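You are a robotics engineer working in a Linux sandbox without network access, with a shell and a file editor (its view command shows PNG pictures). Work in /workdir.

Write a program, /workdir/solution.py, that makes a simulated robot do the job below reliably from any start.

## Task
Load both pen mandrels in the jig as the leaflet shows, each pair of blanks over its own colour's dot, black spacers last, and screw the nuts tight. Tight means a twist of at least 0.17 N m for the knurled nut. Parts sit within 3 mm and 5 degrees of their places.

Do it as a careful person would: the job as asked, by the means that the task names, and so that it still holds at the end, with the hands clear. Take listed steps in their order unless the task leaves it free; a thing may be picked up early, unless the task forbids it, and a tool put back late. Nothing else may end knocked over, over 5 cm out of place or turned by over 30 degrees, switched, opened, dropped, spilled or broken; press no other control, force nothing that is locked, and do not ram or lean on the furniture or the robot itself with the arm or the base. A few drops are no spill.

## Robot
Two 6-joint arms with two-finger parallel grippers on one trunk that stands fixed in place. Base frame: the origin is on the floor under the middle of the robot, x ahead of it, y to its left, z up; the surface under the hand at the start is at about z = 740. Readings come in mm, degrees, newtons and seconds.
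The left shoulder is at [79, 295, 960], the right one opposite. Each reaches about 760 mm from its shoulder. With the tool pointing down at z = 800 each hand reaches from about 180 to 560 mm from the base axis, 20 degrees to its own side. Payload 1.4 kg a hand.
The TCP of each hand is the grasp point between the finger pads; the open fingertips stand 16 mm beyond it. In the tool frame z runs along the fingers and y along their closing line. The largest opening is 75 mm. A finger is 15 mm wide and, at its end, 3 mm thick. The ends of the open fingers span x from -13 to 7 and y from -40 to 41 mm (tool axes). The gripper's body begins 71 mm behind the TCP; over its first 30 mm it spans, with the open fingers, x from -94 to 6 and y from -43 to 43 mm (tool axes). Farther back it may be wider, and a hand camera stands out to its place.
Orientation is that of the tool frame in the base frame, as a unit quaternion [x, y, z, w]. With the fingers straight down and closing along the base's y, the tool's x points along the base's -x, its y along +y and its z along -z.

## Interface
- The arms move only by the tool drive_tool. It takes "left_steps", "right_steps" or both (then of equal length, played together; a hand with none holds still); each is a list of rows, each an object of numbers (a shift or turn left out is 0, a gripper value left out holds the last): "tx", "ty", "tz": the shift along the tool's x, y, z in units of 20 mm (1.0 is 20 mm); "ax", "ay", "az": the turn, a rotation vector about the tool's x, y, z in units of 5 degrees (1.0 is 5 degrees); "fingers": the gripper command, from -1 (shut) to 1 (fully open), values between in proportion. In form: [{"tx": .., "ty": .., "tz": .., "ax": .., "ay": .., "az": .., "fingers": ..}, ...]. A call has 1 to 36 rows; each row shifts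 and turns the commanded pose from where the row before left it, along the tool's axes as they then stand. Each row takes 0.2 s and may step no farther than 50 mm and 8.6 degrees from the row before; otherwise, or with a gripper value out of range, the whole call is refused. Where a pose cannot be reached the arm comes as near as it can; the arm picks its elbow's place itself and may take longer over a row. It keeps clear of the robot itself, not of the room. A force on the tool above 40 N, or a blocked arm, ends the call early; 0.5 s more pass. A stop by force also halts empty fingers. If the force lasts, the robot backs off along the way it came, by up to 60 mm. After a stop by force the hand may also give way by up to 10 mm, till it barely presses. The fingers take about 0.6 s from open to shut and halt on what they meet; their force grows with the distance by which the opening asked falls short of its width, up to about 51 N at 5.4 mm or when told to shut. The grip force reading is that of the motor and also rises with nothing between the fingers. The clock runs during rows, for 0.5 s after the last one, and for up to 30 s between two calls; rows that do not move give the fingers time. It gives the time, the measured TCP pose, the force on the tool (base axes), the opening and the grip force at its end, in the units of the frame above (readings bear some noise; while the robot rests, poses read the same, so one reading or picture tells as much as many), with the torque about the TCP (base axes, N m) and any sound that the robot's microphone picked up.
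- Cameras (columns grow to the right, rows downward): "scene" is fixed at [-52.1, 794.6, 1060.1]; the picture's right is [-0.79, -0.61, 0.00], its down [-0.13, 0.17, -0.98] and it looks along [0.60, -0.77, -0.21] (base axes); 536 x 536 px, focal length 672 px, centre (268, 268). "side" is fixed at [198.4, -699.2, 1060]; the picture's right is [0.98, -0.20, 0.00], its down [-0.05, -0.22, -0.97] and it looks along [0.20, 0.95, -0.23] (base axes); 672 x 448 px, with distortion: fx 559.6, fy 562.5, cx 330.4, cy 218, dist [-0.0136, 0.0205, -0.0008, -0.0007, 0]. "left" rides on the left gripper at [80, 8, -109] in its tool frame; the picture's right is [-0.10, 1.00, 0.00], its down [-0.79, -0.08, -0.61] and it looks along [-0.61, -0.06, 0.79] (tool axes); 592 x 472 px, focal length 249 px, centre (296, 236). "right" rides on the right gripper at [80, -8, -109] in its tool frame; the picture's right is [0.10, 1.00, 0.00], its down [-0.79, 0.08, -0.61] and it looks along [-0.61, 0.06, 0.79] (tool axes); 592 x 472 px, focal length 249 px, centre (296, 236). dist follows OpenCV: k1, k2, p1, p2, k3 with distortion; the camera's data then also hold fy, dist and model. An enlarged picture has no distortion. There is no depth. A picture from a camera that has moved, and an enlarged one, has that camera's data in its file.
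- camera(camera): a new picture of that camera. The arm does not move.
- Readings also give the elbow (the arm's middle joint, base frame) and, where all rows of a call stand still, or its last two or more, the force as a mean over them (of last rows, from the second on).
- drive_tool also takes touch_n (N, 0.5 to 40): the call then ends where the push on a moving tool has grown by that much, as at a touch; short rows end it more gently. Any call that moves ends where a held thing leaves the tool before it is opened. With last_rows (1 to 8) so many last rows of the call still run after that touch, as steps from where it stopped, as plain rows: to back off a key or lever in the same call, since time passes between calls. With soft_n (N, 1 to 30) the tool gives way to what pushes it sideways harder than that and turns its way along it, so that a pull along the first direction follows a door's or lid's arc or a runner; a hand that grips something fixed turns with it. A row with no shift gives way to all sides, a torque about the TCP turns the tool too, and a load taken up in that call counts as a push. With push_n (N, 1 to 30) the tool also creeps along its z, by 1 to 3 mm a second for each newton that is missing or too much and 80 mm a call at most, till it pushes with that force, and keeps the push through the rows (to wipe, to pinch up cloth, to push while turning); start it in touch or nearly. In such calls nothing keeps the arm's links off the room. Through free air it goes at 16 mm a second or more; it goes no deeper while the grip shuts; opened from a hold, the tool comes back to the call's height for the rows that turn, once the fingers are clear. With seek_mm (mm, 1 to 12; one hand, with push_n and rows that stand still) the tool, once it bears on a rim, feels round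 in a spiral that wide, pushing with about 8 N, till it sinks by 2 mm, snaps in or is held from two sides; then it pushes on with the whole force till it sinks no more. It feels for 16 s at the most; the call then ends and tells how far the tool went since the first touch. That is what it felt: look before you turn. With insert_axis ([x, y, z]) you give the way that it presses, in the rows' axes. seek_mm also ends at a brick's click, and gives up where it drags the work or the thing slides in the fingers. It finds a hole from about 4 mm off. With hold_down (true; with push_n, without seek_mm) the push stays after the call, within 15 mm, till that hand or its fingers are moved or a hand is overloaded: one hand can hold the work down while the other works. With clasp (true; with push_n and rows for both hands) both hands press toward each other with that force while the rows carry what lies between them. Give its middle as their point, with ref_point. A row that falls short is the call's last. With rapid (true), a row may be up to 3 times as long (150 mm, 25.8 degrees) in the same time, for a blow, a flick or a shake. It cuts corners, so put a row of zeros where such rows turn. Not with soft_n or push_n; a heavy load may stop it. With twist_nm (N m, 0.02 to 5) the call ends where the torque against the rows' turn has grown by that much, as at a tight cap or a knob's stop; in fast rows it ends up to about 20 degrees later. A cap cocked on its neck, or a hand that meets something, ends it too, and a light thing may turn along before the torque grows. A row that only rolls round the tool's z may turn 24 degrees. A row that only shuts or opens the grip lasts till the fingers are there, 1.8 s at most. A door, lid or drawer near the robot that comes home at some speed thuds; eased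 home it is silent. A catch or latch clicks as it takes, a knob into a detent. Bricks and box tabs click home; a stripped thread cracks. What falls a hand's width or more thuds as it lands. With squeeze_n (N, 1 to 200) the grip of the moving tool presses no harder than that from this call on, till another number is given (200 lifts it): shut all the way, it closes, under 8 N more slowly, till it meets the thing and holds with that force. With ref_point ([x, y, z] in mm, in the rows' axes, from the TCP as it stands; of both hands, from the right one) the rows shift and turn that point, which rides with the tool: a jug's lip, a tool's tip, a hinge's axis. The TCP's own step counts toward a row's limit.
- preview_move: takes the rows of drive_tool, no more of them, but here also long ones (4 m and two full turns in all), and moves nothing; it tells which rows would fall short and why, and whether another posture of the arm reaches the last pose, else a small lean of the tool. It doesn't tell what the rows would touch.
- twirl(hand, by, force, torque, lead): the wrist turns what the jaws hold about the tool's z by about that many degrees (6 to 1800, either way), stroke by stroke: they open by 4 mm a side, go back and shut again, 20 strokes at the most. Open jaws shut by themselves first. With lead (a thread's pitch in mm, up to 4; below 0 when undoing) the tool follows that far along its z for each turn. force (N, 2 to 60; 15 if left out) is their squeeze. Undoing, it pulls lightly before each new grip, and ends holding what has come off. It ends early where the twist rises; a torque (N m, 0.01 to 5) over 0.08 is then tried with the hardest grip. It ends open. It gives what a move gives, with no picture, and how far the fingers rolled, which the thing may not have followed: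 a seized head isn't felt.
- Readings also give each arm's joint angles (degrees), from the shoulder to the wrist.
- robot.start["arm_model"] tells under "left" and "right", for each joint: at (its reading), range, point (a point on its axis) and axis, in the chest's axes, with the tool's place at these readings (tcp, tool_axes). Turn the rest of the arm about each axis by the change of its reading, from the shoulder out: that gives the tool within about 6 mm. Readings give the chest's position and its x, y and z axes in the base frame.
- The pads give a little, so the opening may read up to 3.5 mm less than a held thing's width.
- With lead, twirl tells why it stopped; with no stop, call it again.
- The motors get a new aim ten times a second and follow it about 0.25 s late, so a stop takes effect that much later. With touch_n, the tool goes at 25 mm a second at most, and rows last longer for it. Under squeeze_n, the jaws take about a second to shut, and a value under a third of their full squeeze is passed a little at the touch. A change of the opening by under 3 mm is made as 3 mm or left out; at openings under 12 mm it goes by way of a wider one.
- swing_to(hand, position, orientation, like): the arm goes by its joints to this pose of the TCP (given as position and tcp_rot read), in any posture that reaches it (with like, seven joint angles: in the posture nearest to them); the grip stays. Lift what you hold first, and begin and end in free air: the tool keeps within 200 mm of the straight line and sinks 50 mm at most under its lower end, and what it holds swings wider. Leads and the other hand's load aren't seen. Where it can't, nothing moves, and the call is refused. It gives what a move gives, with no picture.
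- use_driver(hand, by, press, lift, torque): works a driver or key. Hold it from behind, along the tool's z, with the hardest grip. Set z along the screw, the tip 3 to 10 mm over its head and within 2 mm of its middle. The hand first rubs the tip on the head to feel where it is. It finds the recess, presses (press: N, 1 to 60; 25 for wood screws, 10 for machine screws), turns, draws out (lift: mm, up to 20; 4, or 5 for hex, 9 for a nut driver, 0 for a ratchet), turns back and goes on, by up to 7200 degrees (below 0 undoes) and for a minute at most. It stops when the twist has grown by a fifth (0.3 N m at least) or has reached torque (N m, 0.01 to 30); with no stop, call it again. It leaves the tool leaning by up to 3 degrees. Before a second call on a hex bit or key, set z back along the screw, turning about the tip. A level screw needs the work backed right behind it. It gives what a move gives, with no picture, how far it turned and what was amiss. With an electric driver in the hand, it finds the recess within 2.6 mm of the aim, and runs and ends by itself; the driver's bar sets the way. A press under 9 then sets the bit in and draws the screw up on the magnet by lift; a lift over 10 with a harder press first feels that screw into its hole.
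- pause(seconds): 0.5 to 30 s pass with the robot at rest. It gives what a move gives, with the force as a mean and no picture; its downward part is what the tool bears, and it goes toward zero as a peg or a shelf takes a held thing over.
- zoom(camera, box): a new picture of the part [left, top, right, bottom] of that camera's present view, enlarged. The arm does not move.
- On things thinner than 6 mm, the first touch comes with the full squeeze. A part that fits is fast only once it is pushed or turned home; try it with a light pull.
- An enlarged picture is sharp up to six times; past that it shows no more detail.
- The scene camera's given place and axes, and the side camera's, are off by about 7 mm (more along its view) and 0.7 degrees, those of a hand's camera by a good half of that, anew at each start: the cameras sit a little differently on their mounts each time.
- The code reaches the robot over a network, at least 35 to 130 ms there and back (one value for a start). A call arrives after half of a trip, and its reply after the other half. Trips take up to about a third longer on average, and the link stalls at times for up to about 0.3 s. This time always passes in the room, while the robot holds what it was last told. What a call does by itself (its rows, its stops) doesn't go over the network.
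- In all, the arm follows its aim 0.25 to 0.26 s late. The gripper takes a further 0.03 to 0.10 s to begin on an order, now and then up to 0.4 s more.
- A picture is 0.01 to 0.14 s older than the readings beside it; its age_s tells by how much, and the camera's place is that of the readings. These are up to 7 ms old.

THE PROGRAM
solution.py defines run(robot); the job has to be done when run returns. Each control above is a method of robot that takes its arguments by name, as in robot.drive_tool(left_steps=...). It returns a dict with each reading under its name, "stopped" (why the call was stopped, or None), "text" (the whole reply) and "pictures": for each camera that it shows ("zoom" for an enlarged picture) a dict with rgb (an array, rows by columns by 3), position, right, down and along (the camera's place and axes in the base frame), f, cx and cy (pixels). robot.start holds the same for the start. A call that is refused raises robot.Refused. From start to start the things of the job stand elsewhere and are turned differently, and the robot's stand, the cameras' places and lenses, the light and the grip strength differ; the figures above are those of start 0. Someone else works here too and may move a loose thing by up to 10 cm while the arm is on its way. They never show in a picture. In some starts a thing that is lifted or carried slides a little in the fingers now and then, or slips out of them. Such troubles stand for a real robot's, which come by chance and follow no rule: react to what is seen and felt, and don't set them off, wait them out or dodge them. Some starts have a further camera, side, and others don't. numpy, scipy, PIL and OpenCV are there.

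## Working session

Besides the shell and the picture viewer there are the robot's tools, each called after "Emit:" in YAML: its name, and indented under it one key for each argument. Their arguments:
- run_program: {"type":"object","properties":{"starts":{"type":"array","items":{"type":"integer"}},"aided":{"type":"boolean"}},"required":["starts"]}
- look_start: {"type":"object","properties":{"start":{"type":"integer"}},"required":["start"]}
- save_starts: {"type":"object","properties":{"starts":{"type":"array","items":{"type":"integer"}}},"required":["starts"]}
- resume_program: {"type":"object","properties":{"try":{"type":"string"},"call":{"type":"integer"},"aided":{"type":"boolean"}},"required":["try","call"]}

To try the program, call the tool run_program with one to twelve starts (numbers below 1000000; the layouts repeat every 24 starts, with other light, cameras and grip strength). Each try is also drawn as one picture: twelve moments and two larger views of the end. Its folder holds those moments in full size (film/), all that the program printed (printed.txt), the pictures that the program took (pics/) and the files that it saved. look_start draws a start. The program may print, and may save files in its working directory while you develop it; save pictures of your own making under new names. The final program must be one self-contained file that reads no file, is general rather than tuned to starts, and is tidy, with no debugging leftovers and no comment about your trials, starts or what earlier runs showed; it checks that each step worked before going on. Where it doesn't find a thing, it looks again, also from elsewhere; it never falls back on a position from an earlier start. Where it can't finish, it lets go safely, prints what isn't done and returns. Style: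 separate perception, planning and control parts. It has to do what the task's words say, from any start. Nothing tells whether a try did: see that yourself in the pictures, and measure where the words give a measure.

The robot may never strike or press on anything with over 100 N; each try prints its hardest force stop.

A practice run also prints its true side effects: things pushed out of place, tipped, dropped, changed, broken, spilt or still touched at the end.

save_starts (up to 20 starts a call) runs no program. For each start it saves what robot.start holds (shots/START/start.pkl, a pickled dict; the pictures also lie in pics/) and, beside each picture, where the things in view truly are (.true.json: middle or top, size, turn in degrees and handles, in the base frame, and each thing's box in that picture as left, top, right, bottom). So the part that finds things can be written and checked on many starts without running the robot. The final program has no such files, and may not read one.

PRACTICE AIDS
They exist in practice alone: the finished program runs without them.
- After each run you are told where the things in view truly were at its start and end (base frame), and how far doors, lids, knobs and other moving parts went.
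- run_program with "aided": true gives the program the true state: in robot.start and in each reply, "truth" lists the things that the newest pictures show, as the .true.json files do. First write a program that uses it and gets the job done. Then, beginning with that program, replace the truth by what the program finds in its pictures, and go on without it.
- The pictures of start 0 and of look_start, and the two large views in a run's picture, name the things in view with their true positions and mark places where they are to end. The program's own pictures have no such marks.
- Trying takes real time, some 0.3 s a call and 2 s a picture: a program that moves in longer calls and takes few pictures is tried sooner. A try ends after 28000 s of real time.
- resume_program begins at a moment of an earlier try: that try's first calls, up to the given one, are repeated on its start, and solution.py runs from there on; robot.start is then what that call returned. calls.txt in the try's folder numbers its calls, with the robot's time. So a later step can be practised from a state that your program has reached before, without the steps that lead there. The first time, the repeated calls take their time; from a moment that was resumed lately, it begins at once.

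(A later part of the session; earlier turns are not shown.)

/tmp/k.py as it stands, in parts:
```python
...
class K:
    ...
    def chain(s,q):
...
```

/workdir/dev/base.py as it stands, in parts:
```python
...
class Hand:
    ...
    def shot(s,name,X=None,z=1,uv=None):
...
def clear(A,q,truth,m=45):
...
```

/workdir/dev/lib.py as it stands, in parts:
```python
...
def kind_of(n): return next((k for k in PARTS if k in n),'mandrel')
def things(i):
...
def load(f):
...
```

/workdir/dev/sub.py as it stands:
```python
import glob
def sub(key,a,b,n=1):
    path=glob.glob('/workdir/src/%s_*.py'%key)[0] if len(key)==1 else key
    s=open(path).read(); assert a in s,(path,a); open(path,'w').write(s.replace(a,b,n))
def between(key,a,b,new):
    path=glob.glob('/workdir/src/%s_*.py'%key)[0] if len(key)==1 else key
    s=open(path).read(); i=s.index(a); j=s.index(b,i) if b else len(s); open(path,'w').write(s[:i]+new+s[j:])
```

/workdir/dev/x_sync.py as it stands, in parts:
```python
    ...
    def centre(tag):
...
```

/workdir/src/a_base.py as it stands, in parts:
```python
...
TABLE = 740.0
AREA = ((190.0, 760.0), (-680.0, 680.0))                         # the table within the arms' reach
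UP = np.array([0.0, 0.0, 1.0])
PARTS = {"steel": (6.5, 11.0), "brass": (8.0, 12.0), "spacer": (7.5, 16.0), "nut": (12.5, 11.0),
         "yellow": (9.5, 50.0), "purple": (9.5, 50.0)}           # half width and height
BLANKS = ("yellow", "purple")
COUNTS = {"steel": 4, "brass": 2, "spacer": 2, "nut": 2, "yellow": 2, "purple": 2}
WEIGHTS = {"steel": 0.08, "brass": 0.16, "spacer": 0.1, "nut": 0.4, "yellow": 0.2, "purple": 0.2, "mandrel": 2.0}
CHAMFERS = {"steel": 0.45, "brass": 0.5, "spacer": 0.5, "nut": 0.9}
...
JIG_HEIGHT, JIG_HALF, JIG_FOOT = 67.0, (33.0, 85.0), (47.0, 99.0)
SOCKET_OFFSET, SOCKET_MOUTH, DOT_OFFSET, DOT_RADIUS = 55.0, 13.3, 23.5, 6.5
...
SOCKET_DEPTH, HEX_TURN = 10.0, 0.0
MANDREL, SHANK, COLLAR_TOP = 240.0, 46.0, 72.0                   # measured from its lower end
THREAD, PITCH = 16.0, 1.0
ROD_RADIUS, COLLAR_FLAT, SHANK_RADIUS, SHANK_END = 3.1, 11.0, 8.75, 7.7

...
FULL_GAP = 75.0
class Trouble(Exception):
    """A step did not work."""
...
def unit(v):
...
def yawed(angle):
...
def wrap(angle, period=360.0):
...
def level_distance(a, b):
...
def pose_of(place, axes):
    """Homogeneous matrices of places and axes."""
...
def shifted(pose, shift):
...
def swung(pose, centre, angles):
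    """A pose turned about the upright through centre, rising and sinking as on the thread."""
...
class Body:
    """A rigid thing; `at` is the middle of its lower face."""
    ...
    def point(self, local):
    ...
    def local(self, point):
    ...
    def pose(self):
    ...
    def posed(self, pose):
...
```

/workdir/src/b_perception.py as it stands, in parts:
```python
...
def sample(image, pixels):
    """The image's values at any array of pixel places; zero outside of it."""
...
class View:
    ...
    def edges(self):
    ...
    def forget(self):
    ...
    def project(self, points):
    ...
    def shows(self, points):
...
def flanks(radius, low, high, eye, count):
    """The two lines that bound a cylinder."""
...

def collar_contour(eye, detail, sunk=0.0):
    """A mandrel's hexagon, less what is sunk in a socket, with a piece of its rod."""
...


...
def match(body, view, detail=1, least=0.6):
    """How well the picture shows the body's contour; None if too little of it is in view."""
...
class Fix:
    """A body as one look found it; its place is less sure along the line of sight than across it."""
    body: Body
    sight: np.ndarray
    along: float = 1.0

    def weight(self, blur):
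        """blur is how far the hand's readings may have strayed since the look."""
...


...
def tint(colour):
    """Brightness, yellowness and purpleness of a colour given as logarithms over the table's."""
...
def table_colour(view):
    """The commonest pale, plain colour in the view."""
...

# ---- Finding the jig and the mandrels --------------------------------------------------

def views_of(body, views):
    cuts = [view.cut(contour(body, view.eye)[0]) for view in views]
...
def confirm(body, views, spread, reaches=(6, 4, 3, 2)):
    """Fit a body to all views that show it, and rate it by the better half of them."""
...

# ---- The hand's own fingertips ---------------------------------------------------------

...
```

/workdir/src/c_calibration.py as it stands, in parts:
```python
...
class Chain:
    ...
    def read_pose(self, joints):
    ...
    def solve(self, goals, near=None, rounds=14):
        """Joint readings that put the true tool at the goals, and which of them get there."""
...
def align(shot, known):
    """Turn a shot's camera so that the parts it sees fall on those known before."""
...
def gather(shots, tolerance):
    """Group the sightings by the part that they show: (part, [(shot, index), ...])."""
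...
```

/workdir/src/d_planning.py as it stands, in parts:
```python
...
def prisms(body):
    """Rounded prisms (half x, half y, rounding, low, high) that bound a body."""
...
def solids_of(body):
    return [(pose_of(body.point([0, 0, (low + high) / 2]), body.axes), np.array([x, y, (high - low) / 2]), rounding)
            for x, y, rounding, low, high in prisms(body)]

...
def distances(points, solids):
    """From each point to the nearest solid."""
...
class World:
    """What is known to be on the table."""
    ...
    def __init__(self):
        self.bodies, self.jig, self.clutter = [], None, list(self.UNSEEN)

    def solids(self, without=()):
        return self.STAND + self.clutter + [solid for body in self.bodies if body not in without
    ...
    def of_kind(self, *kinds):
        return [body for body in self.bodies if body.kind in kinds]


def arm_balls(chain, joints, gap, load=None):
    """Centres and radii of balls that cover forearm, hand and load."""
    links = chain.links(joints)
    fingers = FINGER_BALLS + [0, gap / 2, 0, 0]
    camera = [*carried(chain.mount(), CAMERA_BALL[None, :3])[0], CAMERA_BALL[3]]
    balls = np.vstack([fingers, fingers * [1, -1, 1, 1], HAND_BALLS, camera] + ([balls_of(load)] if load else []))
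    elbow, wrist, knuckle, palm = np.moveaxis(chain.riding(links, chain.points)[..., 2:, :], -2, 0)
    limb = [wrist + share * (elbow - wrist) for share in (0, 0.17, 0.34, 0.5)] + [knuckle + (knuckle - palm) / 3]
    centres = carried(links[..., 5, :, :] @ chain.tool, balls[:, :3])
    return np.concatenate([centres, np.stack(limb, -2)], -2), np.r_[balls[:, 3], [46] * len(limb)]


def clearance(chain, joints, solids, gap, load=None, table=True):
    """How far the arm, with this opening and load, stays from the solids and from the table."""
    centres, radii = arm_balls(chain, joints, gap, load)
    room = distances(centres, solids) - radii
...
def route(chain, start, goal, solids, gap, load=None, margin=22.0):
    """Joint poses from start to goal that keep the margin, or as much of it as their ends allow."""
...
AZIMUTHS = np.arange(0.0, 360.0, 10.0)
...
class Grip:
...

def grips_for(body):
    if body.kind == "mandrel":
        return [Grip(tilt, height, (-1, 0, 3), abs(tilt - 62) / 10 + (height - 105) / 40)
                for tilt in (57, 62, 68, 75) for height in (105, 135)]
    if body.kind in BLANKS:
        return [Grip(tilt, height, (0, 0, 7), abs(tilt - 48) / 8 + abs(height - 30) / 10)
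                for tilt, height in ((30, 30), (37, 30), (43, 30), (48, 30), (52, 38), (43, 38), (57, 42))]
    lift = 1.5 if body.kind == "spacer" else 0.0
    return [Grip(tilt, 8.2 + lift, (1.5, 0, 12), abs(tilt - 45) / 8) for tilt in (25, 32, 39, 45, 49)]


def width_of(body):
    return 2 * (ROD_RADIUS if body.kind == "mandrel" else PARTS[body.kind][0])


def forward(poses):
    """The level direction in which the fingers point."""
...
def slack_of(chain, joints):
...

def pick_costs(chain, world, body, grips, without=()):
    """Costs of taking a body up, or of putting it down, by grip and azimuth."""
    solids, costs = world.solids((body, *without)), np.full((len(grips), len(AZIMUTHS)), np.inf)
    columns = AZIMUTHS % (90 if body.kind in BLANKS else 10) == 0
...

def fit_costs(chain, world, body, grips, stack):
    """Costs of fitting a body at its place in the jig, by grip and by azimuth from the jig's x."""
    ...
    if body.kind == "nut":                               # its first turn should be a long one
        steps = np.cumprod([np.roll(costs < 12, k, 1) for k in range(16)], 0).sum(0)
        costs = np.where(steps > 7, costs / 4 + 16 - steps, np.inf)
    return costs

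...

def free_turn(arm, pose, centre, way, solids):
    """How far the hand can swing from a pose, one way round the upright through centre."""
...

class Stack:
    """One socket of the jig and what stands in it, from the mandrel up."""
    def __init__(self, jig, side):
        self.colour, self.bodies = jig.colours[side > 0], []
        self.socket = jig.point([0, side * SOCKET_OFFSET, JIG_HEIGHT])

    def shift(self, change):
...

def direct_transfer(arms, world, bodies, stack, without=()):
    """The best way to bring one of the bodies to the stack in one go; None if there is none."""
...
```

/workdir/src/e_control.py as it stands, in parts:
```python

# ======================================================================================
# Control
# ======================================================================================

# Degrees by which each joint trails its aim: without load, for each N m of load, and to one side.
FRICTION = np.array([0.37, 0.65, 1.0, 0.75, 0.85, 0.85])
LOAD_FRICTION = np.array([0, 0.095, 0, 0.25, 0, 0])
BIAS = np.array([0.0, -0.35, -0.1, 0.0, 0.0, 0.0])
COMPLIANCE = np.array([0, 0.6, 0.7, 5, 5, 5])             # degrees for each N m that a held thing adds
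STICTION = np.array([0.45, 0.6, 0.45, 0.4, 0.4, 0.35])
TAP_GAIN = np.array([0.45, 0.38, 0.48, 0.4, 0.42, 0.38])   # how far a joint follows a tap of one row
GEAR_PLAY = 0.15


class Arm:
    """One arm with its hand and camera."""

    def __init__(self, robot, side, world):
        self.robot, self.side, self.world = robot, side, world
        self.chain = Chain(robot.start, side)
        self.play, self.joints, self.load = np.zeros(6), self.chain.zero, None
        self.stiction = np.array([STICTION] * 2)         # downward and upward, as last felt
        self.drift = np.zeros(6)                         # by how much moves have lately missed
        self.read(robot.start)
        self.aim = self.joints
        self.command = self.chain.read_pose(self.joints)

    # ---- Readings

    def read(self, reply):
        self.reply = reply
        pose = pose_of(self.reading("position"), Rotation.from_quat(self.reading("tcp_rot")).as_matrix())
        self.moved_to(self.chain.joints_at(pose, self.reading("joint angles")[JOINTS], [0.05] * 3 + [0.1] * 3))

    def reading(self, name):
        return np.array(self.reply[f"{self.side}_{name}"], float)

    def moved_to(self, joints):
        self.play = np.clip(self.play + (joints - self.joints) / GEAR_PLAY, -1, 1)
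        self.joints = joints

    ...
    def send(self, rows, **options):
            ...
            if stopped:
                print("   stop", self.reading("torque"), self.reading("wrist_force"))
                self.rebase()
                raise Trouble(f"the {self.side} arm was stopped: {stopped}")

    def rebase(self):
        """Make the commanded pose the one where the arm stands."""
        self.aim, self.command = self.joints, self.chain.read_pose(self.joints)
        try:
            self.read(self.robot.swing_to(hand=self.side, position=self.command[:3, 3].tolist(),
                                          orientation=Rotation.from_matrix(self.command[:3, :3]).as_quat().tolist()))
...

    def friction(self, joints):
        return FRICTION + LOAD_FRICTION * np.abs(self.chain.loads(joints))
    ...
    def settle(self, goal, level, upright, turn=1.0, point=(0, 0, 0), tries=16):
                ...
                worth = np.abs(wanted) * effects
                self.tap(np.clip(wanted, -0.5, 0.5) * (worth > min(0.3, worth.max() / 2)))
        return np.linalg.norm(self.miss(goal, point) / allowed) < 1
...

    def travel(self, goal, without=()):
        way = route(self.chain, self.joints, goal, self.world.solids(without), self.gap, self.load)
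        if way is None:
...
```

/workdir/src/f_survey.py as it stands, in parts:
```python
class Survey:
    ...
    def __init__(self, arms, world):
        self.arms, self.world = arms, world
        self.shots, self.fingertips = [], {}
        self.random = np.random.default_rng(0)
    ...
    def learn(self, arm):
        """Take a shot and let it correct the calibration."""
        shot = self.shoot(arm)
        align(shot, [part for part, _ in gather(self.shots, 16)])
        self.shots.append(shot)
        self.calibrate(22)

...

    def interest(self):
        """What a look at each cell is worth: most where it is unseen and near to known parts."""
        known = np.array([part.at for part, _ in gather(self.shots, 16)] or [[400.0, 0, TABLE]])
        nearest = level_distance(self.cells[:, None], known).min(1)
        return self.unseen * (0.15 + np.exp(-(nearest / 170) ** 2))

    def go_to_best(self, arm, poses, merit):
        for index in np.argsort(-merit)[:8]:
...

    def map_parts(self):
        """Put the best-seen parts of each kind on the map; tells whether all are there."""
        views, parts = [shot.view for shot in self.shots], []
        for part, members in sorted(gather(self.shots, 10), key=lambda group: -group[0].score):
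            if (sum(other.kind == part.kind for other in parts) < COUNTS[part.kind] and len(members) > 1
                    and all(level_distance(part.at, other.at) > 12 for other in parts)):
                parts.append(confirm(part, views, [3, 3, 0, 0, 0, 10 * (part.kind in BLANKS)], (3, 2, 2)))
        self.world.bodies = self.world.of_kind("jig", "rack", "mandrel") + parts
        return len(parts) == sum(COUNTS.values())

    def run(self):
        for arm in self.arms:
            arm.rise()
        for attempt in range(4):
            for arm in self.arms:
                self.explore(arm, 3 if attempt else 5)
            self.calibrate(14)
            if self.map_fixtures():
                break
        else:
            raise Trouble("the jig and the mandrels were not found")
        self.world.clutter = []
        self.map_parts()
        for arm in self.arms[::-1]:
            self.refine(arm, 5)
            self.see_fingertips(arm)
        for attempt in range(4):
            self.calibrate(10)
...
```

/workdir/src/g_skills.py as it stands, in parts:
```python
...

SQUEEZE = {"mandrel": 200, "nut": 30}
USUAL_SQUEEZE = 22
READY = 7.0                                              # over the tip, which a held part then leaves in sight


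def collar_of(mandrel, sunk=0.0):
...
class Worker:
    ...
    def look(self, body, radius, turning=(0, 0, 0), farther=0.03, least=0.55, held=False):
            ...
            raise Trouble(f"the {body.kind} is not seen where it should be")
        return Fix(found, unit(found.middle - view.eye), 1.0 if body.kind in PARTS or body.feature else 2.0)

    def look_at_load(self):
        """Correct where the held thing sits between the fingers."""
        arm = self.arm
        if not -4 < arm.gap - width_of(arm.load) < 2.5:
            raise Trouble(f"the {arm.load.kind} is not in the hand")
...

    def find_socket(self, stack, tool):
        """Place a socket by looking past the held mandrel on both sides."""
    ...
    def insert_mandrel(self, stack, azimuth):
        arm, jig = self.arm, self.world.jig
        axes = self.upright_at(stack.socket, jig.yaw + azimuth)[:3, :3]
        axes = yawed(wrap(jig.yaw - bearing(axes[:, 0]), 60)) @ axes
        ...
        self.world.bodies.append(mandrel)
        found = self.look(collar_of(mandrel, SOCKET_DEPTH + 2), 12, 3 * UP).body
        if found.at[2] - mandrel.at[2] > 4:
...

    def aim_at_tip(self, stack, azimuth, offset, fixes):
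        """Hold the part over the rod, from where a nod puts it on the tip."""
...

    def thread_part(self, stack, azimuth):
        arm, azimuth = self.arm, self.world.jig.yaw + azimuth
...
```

View /tmp/a.png

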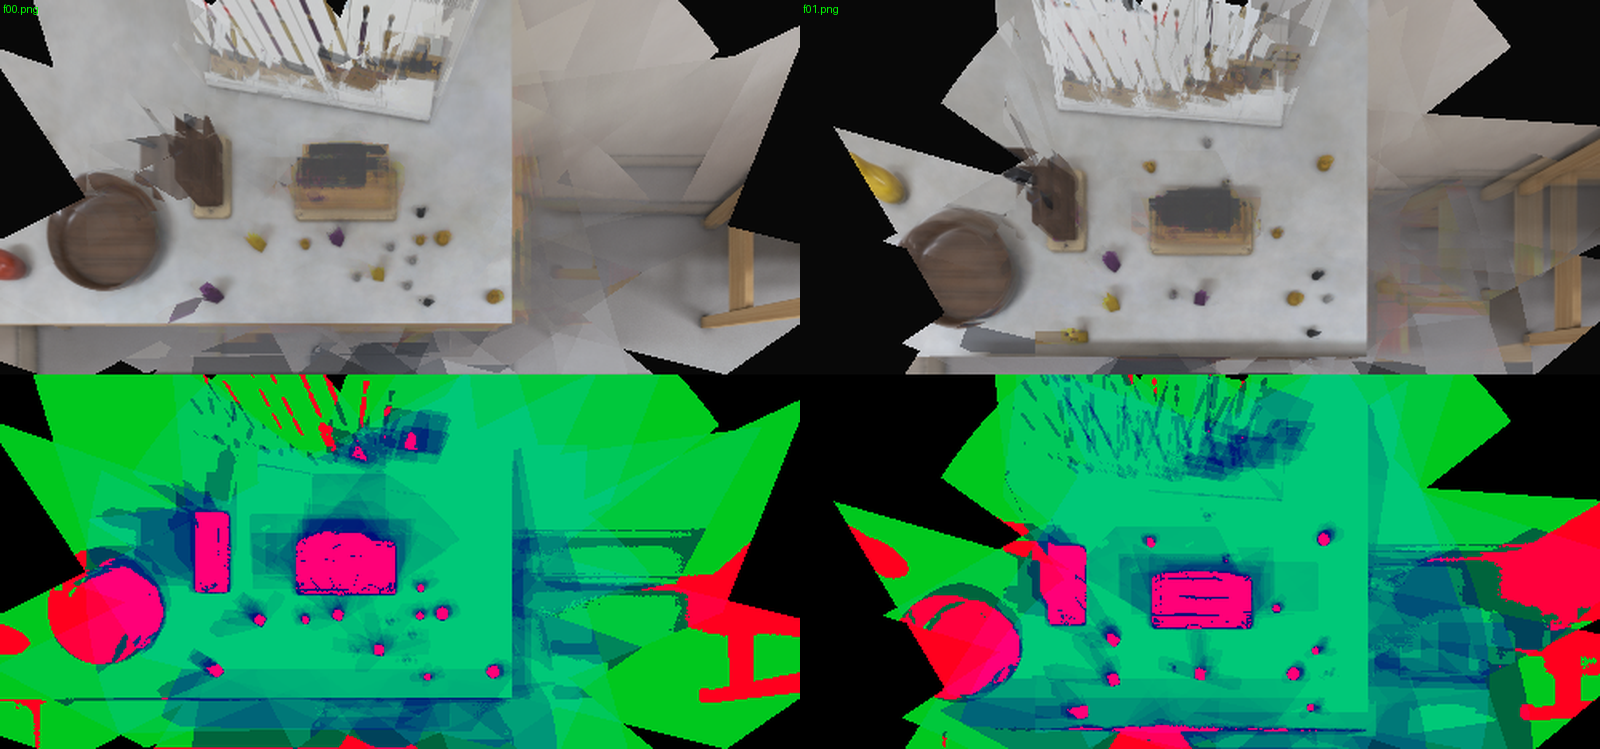

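```bash
cd /workdir && python3 - <<'E'
exec(open('dev/sub.py').read())
# ---------- base
sub('a','''WEIGHTS = {''','''ORDER = ("mandrel", "steel", "blank", "brass", "blank", "steel", "spacer", "nut")
WEIGHTS = {''')
sub('a','THREAD, PITCH = 16.0, 1.0\n','THREAD, PITCH, NUT_START = 16.0, 1.0, 228.5\n')
# ---------- perception
sub('b','''def collar_contour(''','''def rod_contour(eye, detail, low, high):
    return flanks(ROD_RADIUS, low, high, eye, 6 * detail)


def collar_contour(''')
sub('b','''    sight: np.ndarray
    along: float = 1.0
''','''    sight: np.ndarray
    along: float = 1.0
    view: View = None
''')
sub('b','''

# ---- Finding the jig and the mandrels''','''
# ---- Finding the jig and the mandrels''')
sub('b','''# ---- The hand's own fingertips''','''# ---- Other things on the table ---------------------------------------------------------

def find_clutter(views, explained, cell=4.0):
    """Circles (place, radius) over the large patches that no view shows as bare table."""
    xs, ys = np.arange(AREA[0][0] + 60, AREA[0][1], cell), np.arange(*AREA[1], cell)
    cells = np.stack(np.meshgrid(xs, ys, TABLE, indexing="ij"), -1)[:, :, 0]
    seen, bare = np.zeros(cells.shape[:2], bool), explained(cells)
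    for view in views:
        pixels = view.project(cells)
        shown = (view.shows(cells) & (pixels[..., 1] < 0.8 * view.size[1])
                 & (level_distance(cells, view.eye) < 2.5 * (view.eye[2] - TABLE)))
        light, yellow, purple = tint(sample(view.edges.colour, pixels) - table_colour(view))
        seen |= shown
        bare |= shown & (light > -0.55) & (np.abs(yellow) < 0.17) & (np.abs(purple) < 0.08)
        view.forget()
    covered = cv2.medianBlur((seen & ~bare).astype(np.uint8), 5)
    depth, circles = cv2.distanceTransform(np.pad(covered, 1), cv2.DIST_L2, 5)[1:-1, 1:-1] * cell, []
    while depth.max() > 18 and len(circles) < 14:
        index = np.unravel_index(depth.argmax(), depth.shape)
        circles.append((cells[index], depth[index]))
        depth[level_distance(cells, cells[index]) + depth < depth[index] + 14] = 0
    return circles


# ---- The hand's own fingertips''')
# ---------- planning
sub('d','''    return [(pose_of(body.point([0, 0, (low + high) / 2]), body.axes), np.array([x, y, (high - low) / 2]), rounding)
            for x, y, rounding, low, high in prisms(body)]''','''    berth = 2.5 * (body.kind in BLANKS)                  # a blank tips over easily
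    return [(pose_of(body.point([0, 0, (low + high) / 2]), body.axes), np.array([x, y, (high - low) / 2 + berth]),
             rounding + berth) for x, y, rounding, low, high in prisms(body)]


def column(place, radius, height=75.0):
    return pose_of(place + height / 2 * UP, np.eye(3)), np.array([0, 0, height / 2]), radius''')
sub('d','''        self.bodies, self.jig, self.clutter = [], None, list(self.UNSEEN)
''','''        self.bodies, self.jig, self.clutter = [], None, list(self.UNSEEN)
        self.stacks, self.spots = [], None
''')
sub('d','''        return [body for body in self.bodies if body.kind in kinds]
''','''        return [body for body in self.bodies if body.kind in kinds]

    def loose(self, *kinds):
        """Those that are not yet in the jig."""
        return [body for body in self.of_kind(*kinds) if not any(body in stack.bodies for stack in self.stacks)]

    def changed(self, without, added=()):
        other = copy(self)
        other.bodies = [body for body in self.bodies if body not in without] + list(added)
        return other

    def mark_spots(self):
        """Places to put a part down at: those amid the things that stand on the table."""
        known = np.array([body.at[:2] for body in self.bodies], np.float32)
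        grid = np.stack(np.meshgrid(*[np.arange(*ends, 20.0) for ends in AREA], TABLE), -1).reshape(-1, 3)
        hull = cv2.convexHull(known)
        self.spots = grid[[cv2.pointPolygonTest(hull, (x, y), True) > 5 for x, y, _ in grid]]
''')
sub('d','''def grips_for(body):
''','''def grips_for(body, steep=False):
    """The grips with which a thing can be fitted; with steep, also those that only serve to move it."""
''')
between('d','''    if body.kind in BLANKS:
        return [Grip(tilt, height, (0, 0, 7)''','''def width_of''','''    if body.kind in BLANKS:
        return [Grip(tilt, height, (0, 0, 7), abs(tilt - 48) / (40 if steep else 8) + abs(height - 30) / 10)
                for tilt, height in ((4, 34), (17, 34)) * steep + ((30, 30), (37, 30), (43, 30), (48, 30), (52, 38), (43, 38), (57, 42))]
    lift = 1.5 if body.kind == "spacer" else 0.0
    return [Grip(tilt, 8.2 + lift - (tilt < 20), (1.5, 0, 12), abs(tilt - 45) / (40 if steep else 8))
            for tilt in (4, 15) * steep + (25, 32, 39, 45, 49)]


WRENCH_GRIPS = [Grip(tilt, 5.5, (-2, 0, 5), abs(tilt - 45) / 10) for tilt in (39, 45, 52, 60)]


''')
sub('d','def pick_costs(chain, world, body, grips, without=()):','def pick_costs(chain, world, body, grips):')
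sub('d','world.solids((body, *without))','world.solids([body])')
sub('d','''        steps = np.cumprod([np.roll(costs < 12, k, 1) for k in range(16)], 0).sum(0)
        costs = np.where(steps > 7, costs / 4 + 16 - steps, np.inf)
''','''        steps = clockwise_runs(costs)
        costs = np.where(steps > 4, costs / 2 + (16 - steps) / 3, np.inf)
''')
sub('d','''def fit_costs(''','''def clockwise_runs(costs):
    """For how many azimuths in a row, clockwise from each, the costs stay low."""
    return np.cumprod([np.roll(costs < 9, k, -1) for k in range(16)], 0).sum(0)


def fit_costs(''')
between('d','def free_turn(','class Stack','''def free_turn(arm, pose, centre, solids):
    """How far the hand can swing from a pose, clockwise round the upright through centre."""
    angles = -np.arange(3.0, 160, 3)
    joints, reached = arm.chain.solve(swung(pose, centre, angles))
    free = (reached & (slack_of(arm.chain, joints) > 2) & (np.abs(joints[:, 4] - 90) < 60)
            & (clearance(arm.chain, joints, solids, 50) > 8))
    return angles[np.cumprod(free) > 0].min(initial=0.0)


def best_wrench(arms, world, stack):
    """The arm, grip and azimuth from which a nut on its rod can be turned farthest at a stroke."""
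    nut, options = stack.bodies[-1], []
    poses = pose_of(nut.at, np.eye(3)) @ np.array([grip.tool(AZIMUTHS) for grip in WRENCH_GRIPS])
    for arm in arms:
        costs = stance_costs(arm.chain, poses, ((0, 0, 8), (0, -8, 8), (STAND_OFF, 0, 8)), world.solids(stack.bodies), 50)
        costs = costs / 3 - clockwise_runs(costs) + np.c_[[grip.cost for grip in WRENCH_GRIPS]]
        grip, azimuth = np.unravel_index(costs.argmin(), costs.shape)
        options.append((costs.min(), arm, WRENCH_GRIPS[grip], AZIMUTHS[azimuth]))
    return min(options, key=lambda option: option[0])[1:]


''')
sub('d','''        self.socket = jig.point([0, side * SOCKET_OFFSET, JIG_HEIGHT])
''','''        self.socket, self.tight = jig.point([0, side * SOCKET_OFFSET, JIG_HEIGHT]), False

    @property
    def needs(self):
        """The kind of thing that comes next; None when all are on."""
        kind = (*ORDER, None)[len(self.bodies)]
        return self.colour if kind == "blank" else kind
''')
between('d','def direct_transfer(',None,'''def cheapest(transfers):
    return min((each for each in transfers if each and each.cost < np.inf), key=lambda each: each.cost, default=None)


def direct_transfer(arms, world, bodies, stack):
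    """The best way to bring one of the bodies to the stack in one go; None if there is none."""
    options = []
    for arm, body in product(arms, bodies):
        grips = grips_for(body)
        taking = pick_costs(arm.chain, world, body, grips)
        if np.isfinite(taking).any():
            options.append(best_transfer(arm, body, grips, taking, fit_costs(arm.chain, world, body, grips, stack), stack))
    return cheapest(options)


def within_reach(arms, world, body):
    return any(np.isfinite(pick_costs(arm.chain, world, body, grips_for(body, True))).any() for arm in arms)


def relay(arms, world, body, suits):
    """A way to move a part to a free spot, where suits(world, part) holds; None if there is none."""
    grips = grips_for(body, True)
    takings = [(arm, pick_costs(arm.chain, world, body, grips)) for arm in arms]
    takings = [(arm, taking) for arm, taking in takings if np.isfinite(taking).any()]
    room = distances(world.spots + 8 * UP, world.solids([body]))
    merit = np.minimum(room, 70) - level_distance(world.spots, world.jig.point([-140, 0, 0])) / 8
    spots, found = world.spots[np.argsort(-merit)][room[np.argsort(-merit)] > 30][:60 * len(takings)], []
    for spot, yaw in product(spots, (0, 30, -30) if body.kind in BLANKS else (0,)):
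        moved = replace(body, at=spot, axes=yawed(world.jig.yaw + yaw))
        after = world.changed([body], [moved])
        option = cheapest(best_transfer(arm, body, grips, taking, pick_costs(arm.chain, after, moved, grips), moved)
                          for arm, taking in takings)
        if option and suits(after, moved):
            found.append(option)
        if len(found) > 3:
            break
    return cheapest(found)


def clear_way(arms, world, body):
    """A way to move one of the neighbours that keep the hand from a part."""
    near = sorted((other for other in world.loose(*PARTS) if other is not body),
                  key=lambda other: level_distance(other.at, body.at))[:7]
    for count in (1, 2, 3, len(near)):
        for group in combinations(near, count):
            if within_reach(arms, world.changed(group), body):
                option = cheapest(relay(arms, world, other, lambda after, _: within_reach(arms, after.changed(group), body))
                                  for other in group)
                if option:
                    return option
    return None


def bring_out(arms, world, bodies, stacks):
    """A step toward having one of these parts where it can be taken to one of the stacks."""
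    def suits(after, moved):
        direct = cheapest(direct_transfer(arms, after, [moved], stack) for stack in stacks)
        return direct is not None and direct.cost < 16

    return (cheapest(relay(arms, world, body, suits) for body in bodies)
            or cheapest(clear_way(arms, world, body) for body in bodies if not within_reach(arms, world, body)))


def shut_in(arms, world):
    """The parts that the hands could no longer get at with the mandrels in the jig, and the world as it then is."""
    later = world.changed(world.loose("mandrel", *PARTS))
    later.stacks = [copy(stack) for stack in world.stacks]
    for stack in later.stacks:
        if not stack.bodies:
            mandrel = Body("mandrel", np.zeros(3))
            stack.bodies = [replace(mandrel, at=stack.seat(mandrel))]
            later.bodies += stack.bodies
    return [part for part in world.loose(*PARTS) if not within_reach(arms, later, part)], later


def next_transfer(arms, world):
    """What to move next, going through the leaflet's steps on both mandrels in turn."""
    level = min(len(stack.bodies) for stack in world.stacks)
    stacks = [stack for stack in world.stacks if len(stack.bodies) == level]
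    if level == 0:
        parts, later = shut_in(arms, world)
        for part in parts:
            early = bring_out(arms, world, [part], later.stacks)
            if early:
                return early
    option = cheapest(direct_transfer(arms, world, world.loose(stack.needs), stack) for stack in stacks)
    if option is None and level > 0:
        option = cheapest(bring_out(arms, world, world.loose(stack.needs), [stack]) for stack in stacks)
    return option
''')
# ---------- control
sub('e','''                print("   stop", self.reading("torque"), self.reading("wrist_force"))
                self.rebase()
                raise Trouble(f"the {self.side} arm was stopped: {stopped}")''','''                self.aim, self.command = self.joints, self.chain.read_pose(self.joints)
                self.resync()
                raise Stopped(f"the {self.side} arm was stopped: {stopped}")''')
between('e','    def rebase(self):','    def friction(','''    def resync(self):
        """Tell the arm its commanded pose outright; rows only tell it steps, whose errors add up."""
        with suppress(self.robot.Refused):
            self.read(self.robot.swing_to(hand=self.side, position=self.command[:3, 3].tolist(),
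                                          orientation=Rotation.from_matrix(self.command[:3, :3]).as_quat().tolist(),
                                          like=self.reading("joint angles").tolist()))

''')
sub('e','''class Arm:''','''class Stopped(Trouble):
    """The robot ended a move early."""


class Arm:''')
sub('e','''                self.tap(np.clip(wanted, -0.5, 0.5) * (worth > min(0.3, worth.max() / 2)))''','''                self.tap(np.clip(wanted, -0.5, 0.5) * (worth > min(0.3, worth.max() / 2)))''')
sub('e','''    def travel(self, goal, without=()):
        way = route(self.chain, self.joints, goal, self.world.solids(without), self.gap, self.load)''','''    def back_off(self):
        """Out from between the things, by the way that leaves most room."""
        steps, options = np.linspace(0.2, 1, 5)[:, None], []
        for back, up in ((0, 50), (STAND_OFF, 0), (STAND_OFF, 20), (30, 45), (0, 20)):
            goals = shifted(self.pose, steps * (up * UP - back * forward(self.pose)))
            joints, reached = self.chain.solve(goals, self.joints)
            if reached.all():
                options.append((clearance(self.chain, joints, self.world.solids(), self.gap, self.load).sum(), goals[-1]))
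        if options:
            self.straight(max(options, key=lambda option: option[0])[1])

    def travel(self, goal):
        self.resync()
        way = route(self.chain, self.joints, goal, self.world.solids(), self.gap, self.load)''')
# ---------- survey
between('f','    def interest(self):','    def go_to_best','''    def interest(self):
        """What a look at each cell is worth: most where it is unseen and near to known parts."""
        known = [part.at for part, _ in gather(self.shots, 16)] + self.places
        nearest = level_distance(self.cells[:, None], known or [[400.0, 0, TABLE]]).min(1)
        return self.unseen * (0.15 + np.exp(-(nearest / 170) ** 2))

''')
sub('f','self.shots, self.fingertips = [], {}','self.shots, self.fingertips, self.places, self.calibrated = [], {}, [], False')
sub('f','''        shot = self.shoot(arm)
        align(shot, [part for part, _ in gather(self.shots, 16)])
        self.shots.append(shot)
        self.calibrate(22)''','''        known = [part for part, _ in gather(self.shots, 16)]
        self.shots.append(self.shoot(arm))
        if not self.calibrated:
            align(self.shots[-1], known)
            self.calibrate(22)''')
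between('f','    def map_parts(self):','    def run(self):','''    def map_parts(self):
        """Put the best-seen parts of each kind on the map; tells whether all are there."""
        self.world.bodies = [body for body in self.world.bodies if body not in self.world.loose(*PARTS)]
        views = [shot.view for shot in self.shots]
        for part, members in sorted(gather(self.shots, 10), key=lambda group: -group[0].score):
            if (len(self.world.of_kind(part.kind)) < COUNTS[part.kind] and len(members) > 1
                    and all(level_distance(part.at, other.at) > 12 for other in self.world.bodies)):
                self.world.bodies.append(confirm(part, views, [3, 3, 0, 0, 0, 10 * (part.kind in BLANKS)], (3, 2, 2)))
        return len(self.world.of_kind(*PARTS)) == sum(COUNTS.values())

    def map_clutter(self):
        solids = [solid for body in self.world.bodies for solid in solids_of(body)]
        circles = find_clutter([shot.view for shot in self.shots], lambda cells: distances(cells + UP, solids) < 25)
        self.world.clutter = [column(place, radius + 20) for place, radius in circles]

    def review(self, lost):
        """Map the loose parts anew, after one was not where it should be."""
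        self.places = [part.at for part in self.world.loose(*PARTS)] + [lost]
        self.shots, self.unseen = [], np.ones(len(self.cells))
        for attempt in range(5):
            for arm in sorted(self.arms, key=lambda arm: level_distance(arm.pose[:3, 3], lost)):
                self.explore(arm, 2 if attempt else 3)
            if self.map_parts():
                return
        raise Trouble("a part was not found")

''')
sub('f','''        self.world.clutter = []
        self.map_parts()
''','''        self.map_parts()
        self.map_clutter()
''')
sub('f','''            for arm in self.arms:
                self.explore(arm, 2)
''','''            for arm in self.arms:
                self.explore(arm, 2)
        else:
            raise Trouble("not all parts were found")
        self.map_clutter()
        self.world.mark_spots()
        self.world.stacks, self.calibrated = [Stack(self.world.jig, side) for side in (1, -1)], True
''')
# ---------- skills
sub('g','''        return Fix(found, unit(found.middle - view.eye), 1.0 if body.kind in PARTS or body.feature else 2.0)''','''        return Fix(found, unit(found.middle - view.eye), 1.0 if body.kind in PARTS or body.feature else 2.0, view)''')
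sub('g','''    def find_socket(''','''    def put_down(self, spot, grip, azimuth):
        arm = self.arm
        goal = self.holding(self.upright_at(spot, azimuth))
        hover = (hover_height(arm.load, grip) + 5) * UP
        arm.travel(arm.reach(shifted(goal, hover)))
        self.look_at_load()
        goal = self.holding(self.upright_at(spot, azimuth))
        arm.straight(arm.above(goal, 6), step=7)
        arm.nod(3 - arm.miss(goal)[2])
        part = replace(arm.held, at=arm.held.at * [1, 1, 0] + TABLE * UP, axes=yawed(arm.held.yaw))
        arm.open(width_of(part) + 2 * JAW_ROOM)
        self.world.bodies.append(part)
        arm.straight(shifted(arm.pose, hover), step=7)
        self.look(part, 6, 4 * UP * (part.kind in BLANKS))

    def find_socket(''')
between('g','''        found = self.look(collar_of(mandrel, SOCKET_DEPTH + 2)''','    def aim_at_tip','''        found = self.look(collar_of(mandrel, SOCKET_DEPTH + 2), 14, 30 * UP).body
        if found.at[2] - mandrel.at[2] > 5:
            stack.bodies.clear()
            mandrel.at, mandrel.axes = mandrel.at + SOCKET_DEPTH * UP, found.axes
            raise Trouble("the mandrel stands too high in its socket")

''')
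between('g','    def thread_part(',None,'''    def leave_on(self, stack, part):
        """Let a part go on the rod, and see that it sits where it should."""
        self.let_go()
        mandrel = stack.bodies[0]
        fix = self.look(part, 8, 9 * UP * (part.kind in BLANKS), least=0.0)
        low = mandrel.local(part.at)[2]
        rod = replace(mandrel, feature=partial(rod_contour, low=low + 2, high=low + part.height - 1), pivot=low + 5)
        bare = match(rod.moved((fix.body.at - part.at) * [1, 1, 0]), fix.view, 3, 0.3)
        print("   seated %.2f bare %.2f" % (fix.body.score, bare or 0), fix.body.at - part.at, "yaw %.0f" % wrap(fix.body.yaw - self.world.jig.yaw, 90))
        stack.bodies.append(part)
        self.world.bodies.append(part)

    def thread_part(self, stack, azimuth):
        arm = self.arm
        self.engage(stack, azimuth)
        top, seat = stack.bodies[0].top, stack.seat(arm.load)
        start, part = self.holding(self.upright_at(top, azimuth)), arm.load.posed(self.upright_at(seat, azimuth))
        depth = free_depth(arm, start, top[2] - seat[2] - 2, self.world)
        with suppress(Stopped):
            arm.straight(shifted(start, -depth * UP))
        print("   lowered", "%.0f of %.0f" % (depth, top[2] - seat[2]), arm.miss(shifted(start, -depth * UP))[:3].round(1))
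        self.leave_on(stack, part)

    # ---- The nut

    def start_nut(self, stack, azimuth):
        """Slide the nut down to where the thread takes it, and give it its first turn."""
        arm = self.arm
        self.engage(stack, azimuth)
        seat = stack.bodies[0].point([0, 0, NUT_START])
        nut, start = arm.load.posed(self.upright_at(seat, azimuth)), self.holding(self.upright_at(seat - UP, azimuth))
        with suppress(Stopped):
            arm.nod(arm.held.at[2] - seat[2] + 3)
            arm.swing(start, seat, 0, free_turn(arm, start, seat, self.world.solids(stack.bodies)), twist_nm=SNUG)
        self.leave_on(stack, nut)

    def wrench(self, start, centre):
        """Turn a snug nut in small steps; tells whether its twist then reached the mark."""
        arm = self.arm
        arm.swing(start, centre, 0, -6, 3)
        idle = max(0.0, float(arm.reading("torque")[2]))
        arm.shut(WRENCH_SQUEEZE)
        twists = []
        for angle in np.arange(-6, -28, -2.0):
            arm.swing(start, centre, angle, angle - 2)
            twists.append(arm.reading("torque")[2] - idle)
            if twists[-1] > TIGHT or twists[-1] < max(twists) - 0.06:
                break
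        print("   wrench idle %.2f" % idle, np.array(twists), arm.gap)
        return twists[-1] > TIGHT

    def screw_down(self, stack, grip, azimuth):
        """Turn the nut stroke by stroke till it is tight."""
        arm, nut, tool = self.arm, stack.bodies[-1], grip.tool(azimuth)
        nut.axes = np.eye(3)
        arm.open(NUT_GAP)
        arm.travel(arm.reach(shifted(nut.pose @ tool, -STAND_OFF * forward(tool))))
        stack.shift((self.look(nut, 8, least=0.35).body.at - nut.at))
        arm.straight(nut.pose @ tool)
        sweep = free_turn(arm, nut.pose @ tool, nut.at, self.world.solids(stack.bodies))
        snug, turn = False, 0.0
        for stroke in range(int(12 * 360 / max(-sweep, 30))):
            if stroke % 3 == 0:
                arm.resync()
                with suppress(Trouble):
                    found = self.look(nut, 4, farther=0.0, least=0.35).body
                    stack.shift((found.at - nut.at) * [0.5, 0.5, 1])
            start = nut.pose @ tool
            arm.settle(start, 1.8, 3.0, 2.0, tries=5)
            try:
                if snug:
                    stack.tight, snug = self.wrench(start, nut.at), False
                else:
                    arm.shut(USUAL_SQUEEZE)
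                    arm.swing(start, nut.at, 0, sweep, twist_nm=SNUG)
            except Stopped:
                snug = True
            angle = -arm.miss(start)[5]
            print("   stroke", stroke, "%.0f" % angle, arm.gap, arm.reading("torque")[2], "snug" * snug)
            turn, nut.at = turn + angle, nut.at + angle / 360 * PITCH * UP
            arm.open(NUT_GAP)
            if stack.tight:
                return arm.straight(shifted(arm.pose, -STAND_OFF * forward(arm.pose)))
            arm.swing(start, nut.at, angle, 0, 8)
        raise Trouble("the nut does not get tight")
''')
sub('g','SQUEEZE = {"mandrel": 200, "nut": 30}\nUSUAL_SQUEEZE = 22\n','SQUEEZE = {"mandrel": 200, "nut": 30}\nUSUAL_SQUEEZE, WRENCH_SQUEEZE = 22, 45\nSNUG, TIGHT = 0.13, 0.28                                 # N m; the job asks for 0.17 at least\nNUT_GAP = 46.0\n')
sub('g','''        axes = self.upright_at(stack.socket, jig.yaw + azimuth)[:3, :3]''','''        axes = self.upright_at(stack.socket, azimuth)[:3, :3]''')
open('src/h_job.py','w').write('''
# ======================================================================================
# The job
# ======================================================================================

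class Job:
    MOST_SETBACKS = 14

    def __init__(self, robot):
        self.world = World()
        self.arms = [Arm(robot, side, self.world) for side in ("left", "right")]
        self.survey, self.worker = Survey(self.arms, self.world), None

    def call_up(self, arm):
        self.survey.take_turn(arm)
        self.worker = Worker(arm, self.world)
        return self.worker

    def carry_out(self, transfer):
        worker, body, goal = self.call_up(transfer.arm), transfer.body, transfer.goal
        (worker.take_mandrel if body.kind == "mandrel" else worker.take_part)(body, transfer.grip, transfer.taking)
        if isinstance(goal, Body):
            return worker.put_down(goal.at, transfer.grip, goal.yaw + transfer.leaving)
        fit_in = {"mandrel": worker.insert_mandrel, "nut": worker.start_nut}.get(body.kind, worker.thread_part)
        for attempts_left in (2, 1, 0):
            try:
                return fit_in(goal, self.world.jig.yaw + transfer.leaving)
            except Trouble as trouble:
                if not (attempts_left and worker.holds()):
                    raise
                print(f"Trying again: {trouble}.")
                worker.arm.back_off()

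    def step(self):
        """Do the next thing that is left to do."""
        for stack in self.world.stacks:
            if stack.needs is None and not stack.tight:
                arm, grip, azimuth = best_wrench(self.arms, self.world, stack)
                return self.call_up(arm).screw_down(stack, grip, azimuth)
        self.transfer = next_transfer(self.arms, self.world)
        if self.transfer is None:
            raise Trouble("no hand can get at the next part")
        self.carry_out(self.transfer)

    def recover(self):
        """Get the hand free after a setback, and the map right again."""
        arm, transfer = self.worker.arm, self.transfer
        if self.worker.holds():
            arm.back_off()
            self.worker.put_down(transfer.body.at, transfer.grip, transfer.body.yaw + transfer.taking)
            return
        arm.open(min(arm.gap + 2 * JAW_ROOM, FULL_GAP))
        arm.back_off()
        self.survey.review(transfer.body.at)

    def work(self):
        self.survey.run()
        setbacks = 0
        while not all(stack.tight for stack in self.world.stacks):
            try:
                self.step()
            except Trouble as trouble:
                setbacks += 1
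                if setbacks > self.MOST_SETBACKS:
                    raise
                print(f"Setback: {trouble}.")
                self.recover()

    def finish(self):
        for arm in self.arms:
            with suppress(Trouble):
                arm.park()


def run(robot):
    job = Job(robot)
    try:
        job.work()
    except Trouble as trouble:
        print(f"Not done: {trouble}.")
    job.finish()
''')
sub('g','''    def look_at_load(self):
        """Correct where the held thing sits between the fingers."""
        arm = self.arm
        if not -4 < arm.gap - width_of(arm.load) < 2.5:''','''    def holds(self):
        return self.arm.load is not None and -4 < self.arm.gap - width_of(self.arm.load) < 2.5

    def look_at_load(self):
        """Correct where the held thing sits between the fingers."""
        arm = self.arm
        if not self.holds():''')
E
cat > dev/ev_plan.py <<'E'
exec(open('/workdir/dev/lib.py').read())
class Fake:
    def __init__(s,st): s.start=st
def world_of(st):
    W=World(); T=things(st); M=[t for t in T if 'mandrel' in t['name']]; ax=yawed(M[0]['yaw']+90.); c=np.mean([t['centre'] for t in M],0)*[1,1,0]+740*UP
    W.clutter=[column(c+[-110,185,0],125)]
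    W.jig=Body('jig',c+ax@[-30,-250,0],ax,colours=('yellow','purple')); W.bodies=[W.jig,Body('rack',c,ax)]
    for t in T:
        k=kind_of(t['name']); W.bodies.append(Body(k,np.r_[t['centre'][:2],751 if k=='mandrel' else 740.],ax if k=='mandrel' else yawed(float(t['yaw']))))
    W.stacks=[Stack(W.jig,s) for s in (1,-1)]; W.mark_spots()
    return W
if __name__=='__main__':
  for st in map(int,sys.argv[1:]) if sys.argv[1:] else range(24):
    W=world_of(st); R=Fake(start(st)); arms=[Arm(R,h,W) for h in ('left','right')]; out=[]; t=time.time()
    for n in range(30):
        if all(s.needs is None for s in W.stacks): break
        T=next_transfer(arms,W)
        if not T: out.append('STUCK '+str([s.needs for s in W.stacks])+str([b.at[:2].round() for s in W.stacks for b in W.loose(s.needs)])); break
        b=T.body; o='%s%s%d:%.0f'%(b.kind[:2],T.arm.side[0].upper(),T.grip.tilt,T.cost)
        if isinstance(T.goal,Body): out.append('[%s>%d,%d]'%(o,*T.goal.at[:2])); W.bodies.remove(b); W.bodies.append(T.goal)
        else: out.append(o+('*' if b.kind in BLANKS and T.leaving%90 else '')); b.at=T.goal.seat(b); b.axes=W.jig.axes; T.goal.bodies.append(b)
    print(st,' '.join(out),'%.0fs'%(time.time()-t))
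E
python3 dev/ev_plan.py
```

```text
0 maL62:5 maL62:5 stR45:5 stL45:6 puL48:5 yeL48:6 brL45:5 brL45:5 puL48:6 yeL48:6 stL45:5 stL45:5 spL45:5 spL45:5 nuL45:5 nuL45:6 8s
1 maL62:5 maL62:6 stL45:5 stR45:5 yeR48:5 puL48:6 brL45:5 brR45:5 yeR48:5 puR52:10 stL45:5 stR39:8 spR45:5 spR45:5 nuR45:5 nuL45:7 8s
2 maL62:5 maL62:5 stL45:5 stL45:6 yeR48:6 puL48:6 brR45:5 brL45:6 puR48:6 yeR48:6 stR45:6 stR45:7 spL45:5 spR45:5 nuR45:5 nuL45:5 8s
3 maL62:5 maL62:7 stR45:5 stL45:5 puL48:5 yeR48:6 brL45:5 brL45:11 yeR48:6 [puL30:6>350,-40] puL48:6 stR45:5 stL45:7 spR45:5 spR45:5 nuR45:5 nuL45:7 8s
4 maR62:6 maR62:7 stR45:5 stR45:5 yeR48:5 puR43:7 brR45:5 brR45:5 puR48:6 yeR57:11 stR45:5 stR25:9 spR45:5 spR39:7 nuR45:5 nuR45:6 7s
5 maL62:5 maL62:7 stR45:5 stL45:5 puL48:6 yeR48:6 brR45:5 brL45:5 puL48:5 [yeL17:6>350,-60] yeR48:5 stR45:5 [stL25:9>350,-60] stL45:5 spL45:5 spR45:6 nuR45:5 nuR45:8 10s
6 maL62:5 maL62:6 stR45:5 stR45:6 yeR48:5 puL48:7 brR45:5 brR45:5 [puL30:6>310,-20] puL48:5 STUCK ['steel', 'yellow'][array([524.,  82.]), array([ 618., -116.]), array([423., 245.])] 13s
7 maL62:6 maL62:6 stR45:5 stR45:5 puR48:6 yeR37:8 brR45:6 brL45:6 puR48:7 yeR52:8 stL45:5 stR45:5 spR45:5 spR45:5 nuR45:5 nuL45:5 8s
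8 maL62:5 maL62:5 stR45:5 stL45:6 puL48:5 yeL43:9 brR45:5 brR45:6 puL48:6 yeL48:6 stR45:5 stR49:15 spL45:5 [spL25:7>350,40] spR45:5 nuR45:6 nuL45:8 10s
9 maL62:5 maL62:7 stR45:5 stL45:5 puR48:6 yeR48:6 brR45:5 brL45:5 [puL30:8>310,-100] puL48:5 STUCK ['steel', 'yellow'][array([600., -50.]), array([344., -29.]), array([391., 246.])] 37s
10 maL62:5 maL62:6 stL45:5 stR45:5 puL48:6 yeR48:6 brL45:5 brR45:5 yeL52:8 STUCK ['purple', 'steel'][array([439., 342.]), array([ 397., -133.]), array([603., -93.])] 27s
11 maL62:5 maL62:5 stR45:5 stL45:5 yeR48:6 puL48:6 brL45:5 brL45:5 yeL48:7 [puL4:7>310,0] puL48:5 stR45:5 stR45:6 spR45:5 spR45:6 nuR45:5 nuR45:6 10s
12 maL62:5 maL62:5 stR45:5 stR45:5 yeR48:6 puL48:6 brR45:5 brR45:6 puL37:8 yeL30:16* stR45:5 stL45:6 spL45:5 spR45:5 nuL45:5 nuR45:5 8s
13 maL62:5 maL62:5 stR45:5 stR45:6 yeL43:7 puL30:8 brL45:5 brL45:5 yeL37:7 puL30:9 stR45:6 stR49:15 spL45:5 spR45:5 nuL45:5 nuR45:6 9s
14 maL62:5 maL62:6 stR45:5 stL39:7 puL48:6 yeR48:7 brL45:5 [stR49:12>410,100] [nuL45:4>430,40] [nuL45:4>430,40] [nuL45:4>430,40] [nuL45:4>430,40] [nuL45:4>430,40] [nuL45:4>430,40] [nuL45:4>430,40] [nuL45:4>430,40] [nuL45:4>430,40] [nuL45:4>430,40] [nuL45:4>430,40] [nuL45:4>430,40] [nuL45:4>430,40] [nuL45:4>430,40] [nuL45:4>430,40] [nuL45:4>430,40] [nuL45:4>430,40] [nuL45:4>430,40] [nuL45:4>430,40] [nuL45:4>430,40] [nuL45:4>430,40] [nuL45:4>430,40] 79s
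15 maL62:5 maL62:5 stR45:5 stR45:5 yeL48:7 puR48:7 brL45:5 brL45:6 yeR48:6 puL48:6 stL45:5 stR45:6 spL45:5 spR45:6 nuL45:5 nuL45:7 8s
16 maL62:5 maL62:6 stL45:5 stL45:5 puL48:6 yeL48:6 brL45:5 brL45:5 [yeL30:6>410,220] yeL48:6 STUCK ['purple', 'steel'][array([632., 152.]), array([553., -23.]), array([632., -97.])] 33s
17 maL62:5 maL62:5 stR45:5 stL45:5 puL48:5 yeL48:6 brR45:5 brL45:5 yeL48:7 puL57:9 stR45:5 stR45:7 spR45:5 spR45:6 nuL45:5 nuR45:5 8s
18 maL62:5 maL62:5 stR45:5 stL45:5 puL48:6 yeL48:7 brL45:5 brR45:6 puL48:6 yeL37:20* stL45:5 stL45:6 spR45:5 spR45:5 nuR45:5 nuL45:5 7s
19 maL62:5 maL62:7 stR45:5 stL45:5 puL48:6 yeR48:6 brR45:5 brR49:7 puL43:7 yeR48:9 stL45:5 stR45:5 spR45:6 spR49:10 nuL45:6 nuR45:6 8s
20 maL62:5 maL62:7 stR45:5 stR45:5 yeR48:5 puL48:5 brR45:6 brR45:6 puL48:6 yeR48:6 stR45:5 stR45:5 spR45:5 spL45:6 nuR45:6 nuR45:7 8s
21 maL62:5 maL62:5 stR45:5 stR45:5 yeL48:6 puR48:15* brL45:5 brL45:5 [stR45:4>330,40] [spR45:4>330,-80] [stR45:4>330,40] [stR45:4>330,40] [stR45:4>330,40] [stR45:4>330,40] [stR45:4>330,40] [stR45:4>330,40] [stR45:4>330,40] [stR45:4>330,40] [stR45:4>330,40] [stR45:4>330,40] [stR45:4>330,40] [stR45:4>330,40] [stR45:4>330,40] [stR45:4>330,40] [stR45:4>330,40] [stR45:4>330,40] [stR45:4>330,40] [stR45:4>330,40] [stR45:4>330,40] [stR45:4>330,40] 74s
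22 [yeL48:5>290,60] maL62:5 maL62:5 stL45:5 stL45:5 yeL48:6 puL48:6 brR45:5 brL45:5 puL48:6 yeR48:7 stL45:5 stL45:5 spL45:5 spL45:6 nuL45:5 nuR45:5 12s
23 maL62:5 maL62:6 stL45:5 stR45:5 puL48:5 yeL52:8 brL45:5 brL45:5 puL48:8 yeL57:13 stR45:7 stL39:9 spL45:5 spR45:7 nuL45:6 nuR45:7 8s
```

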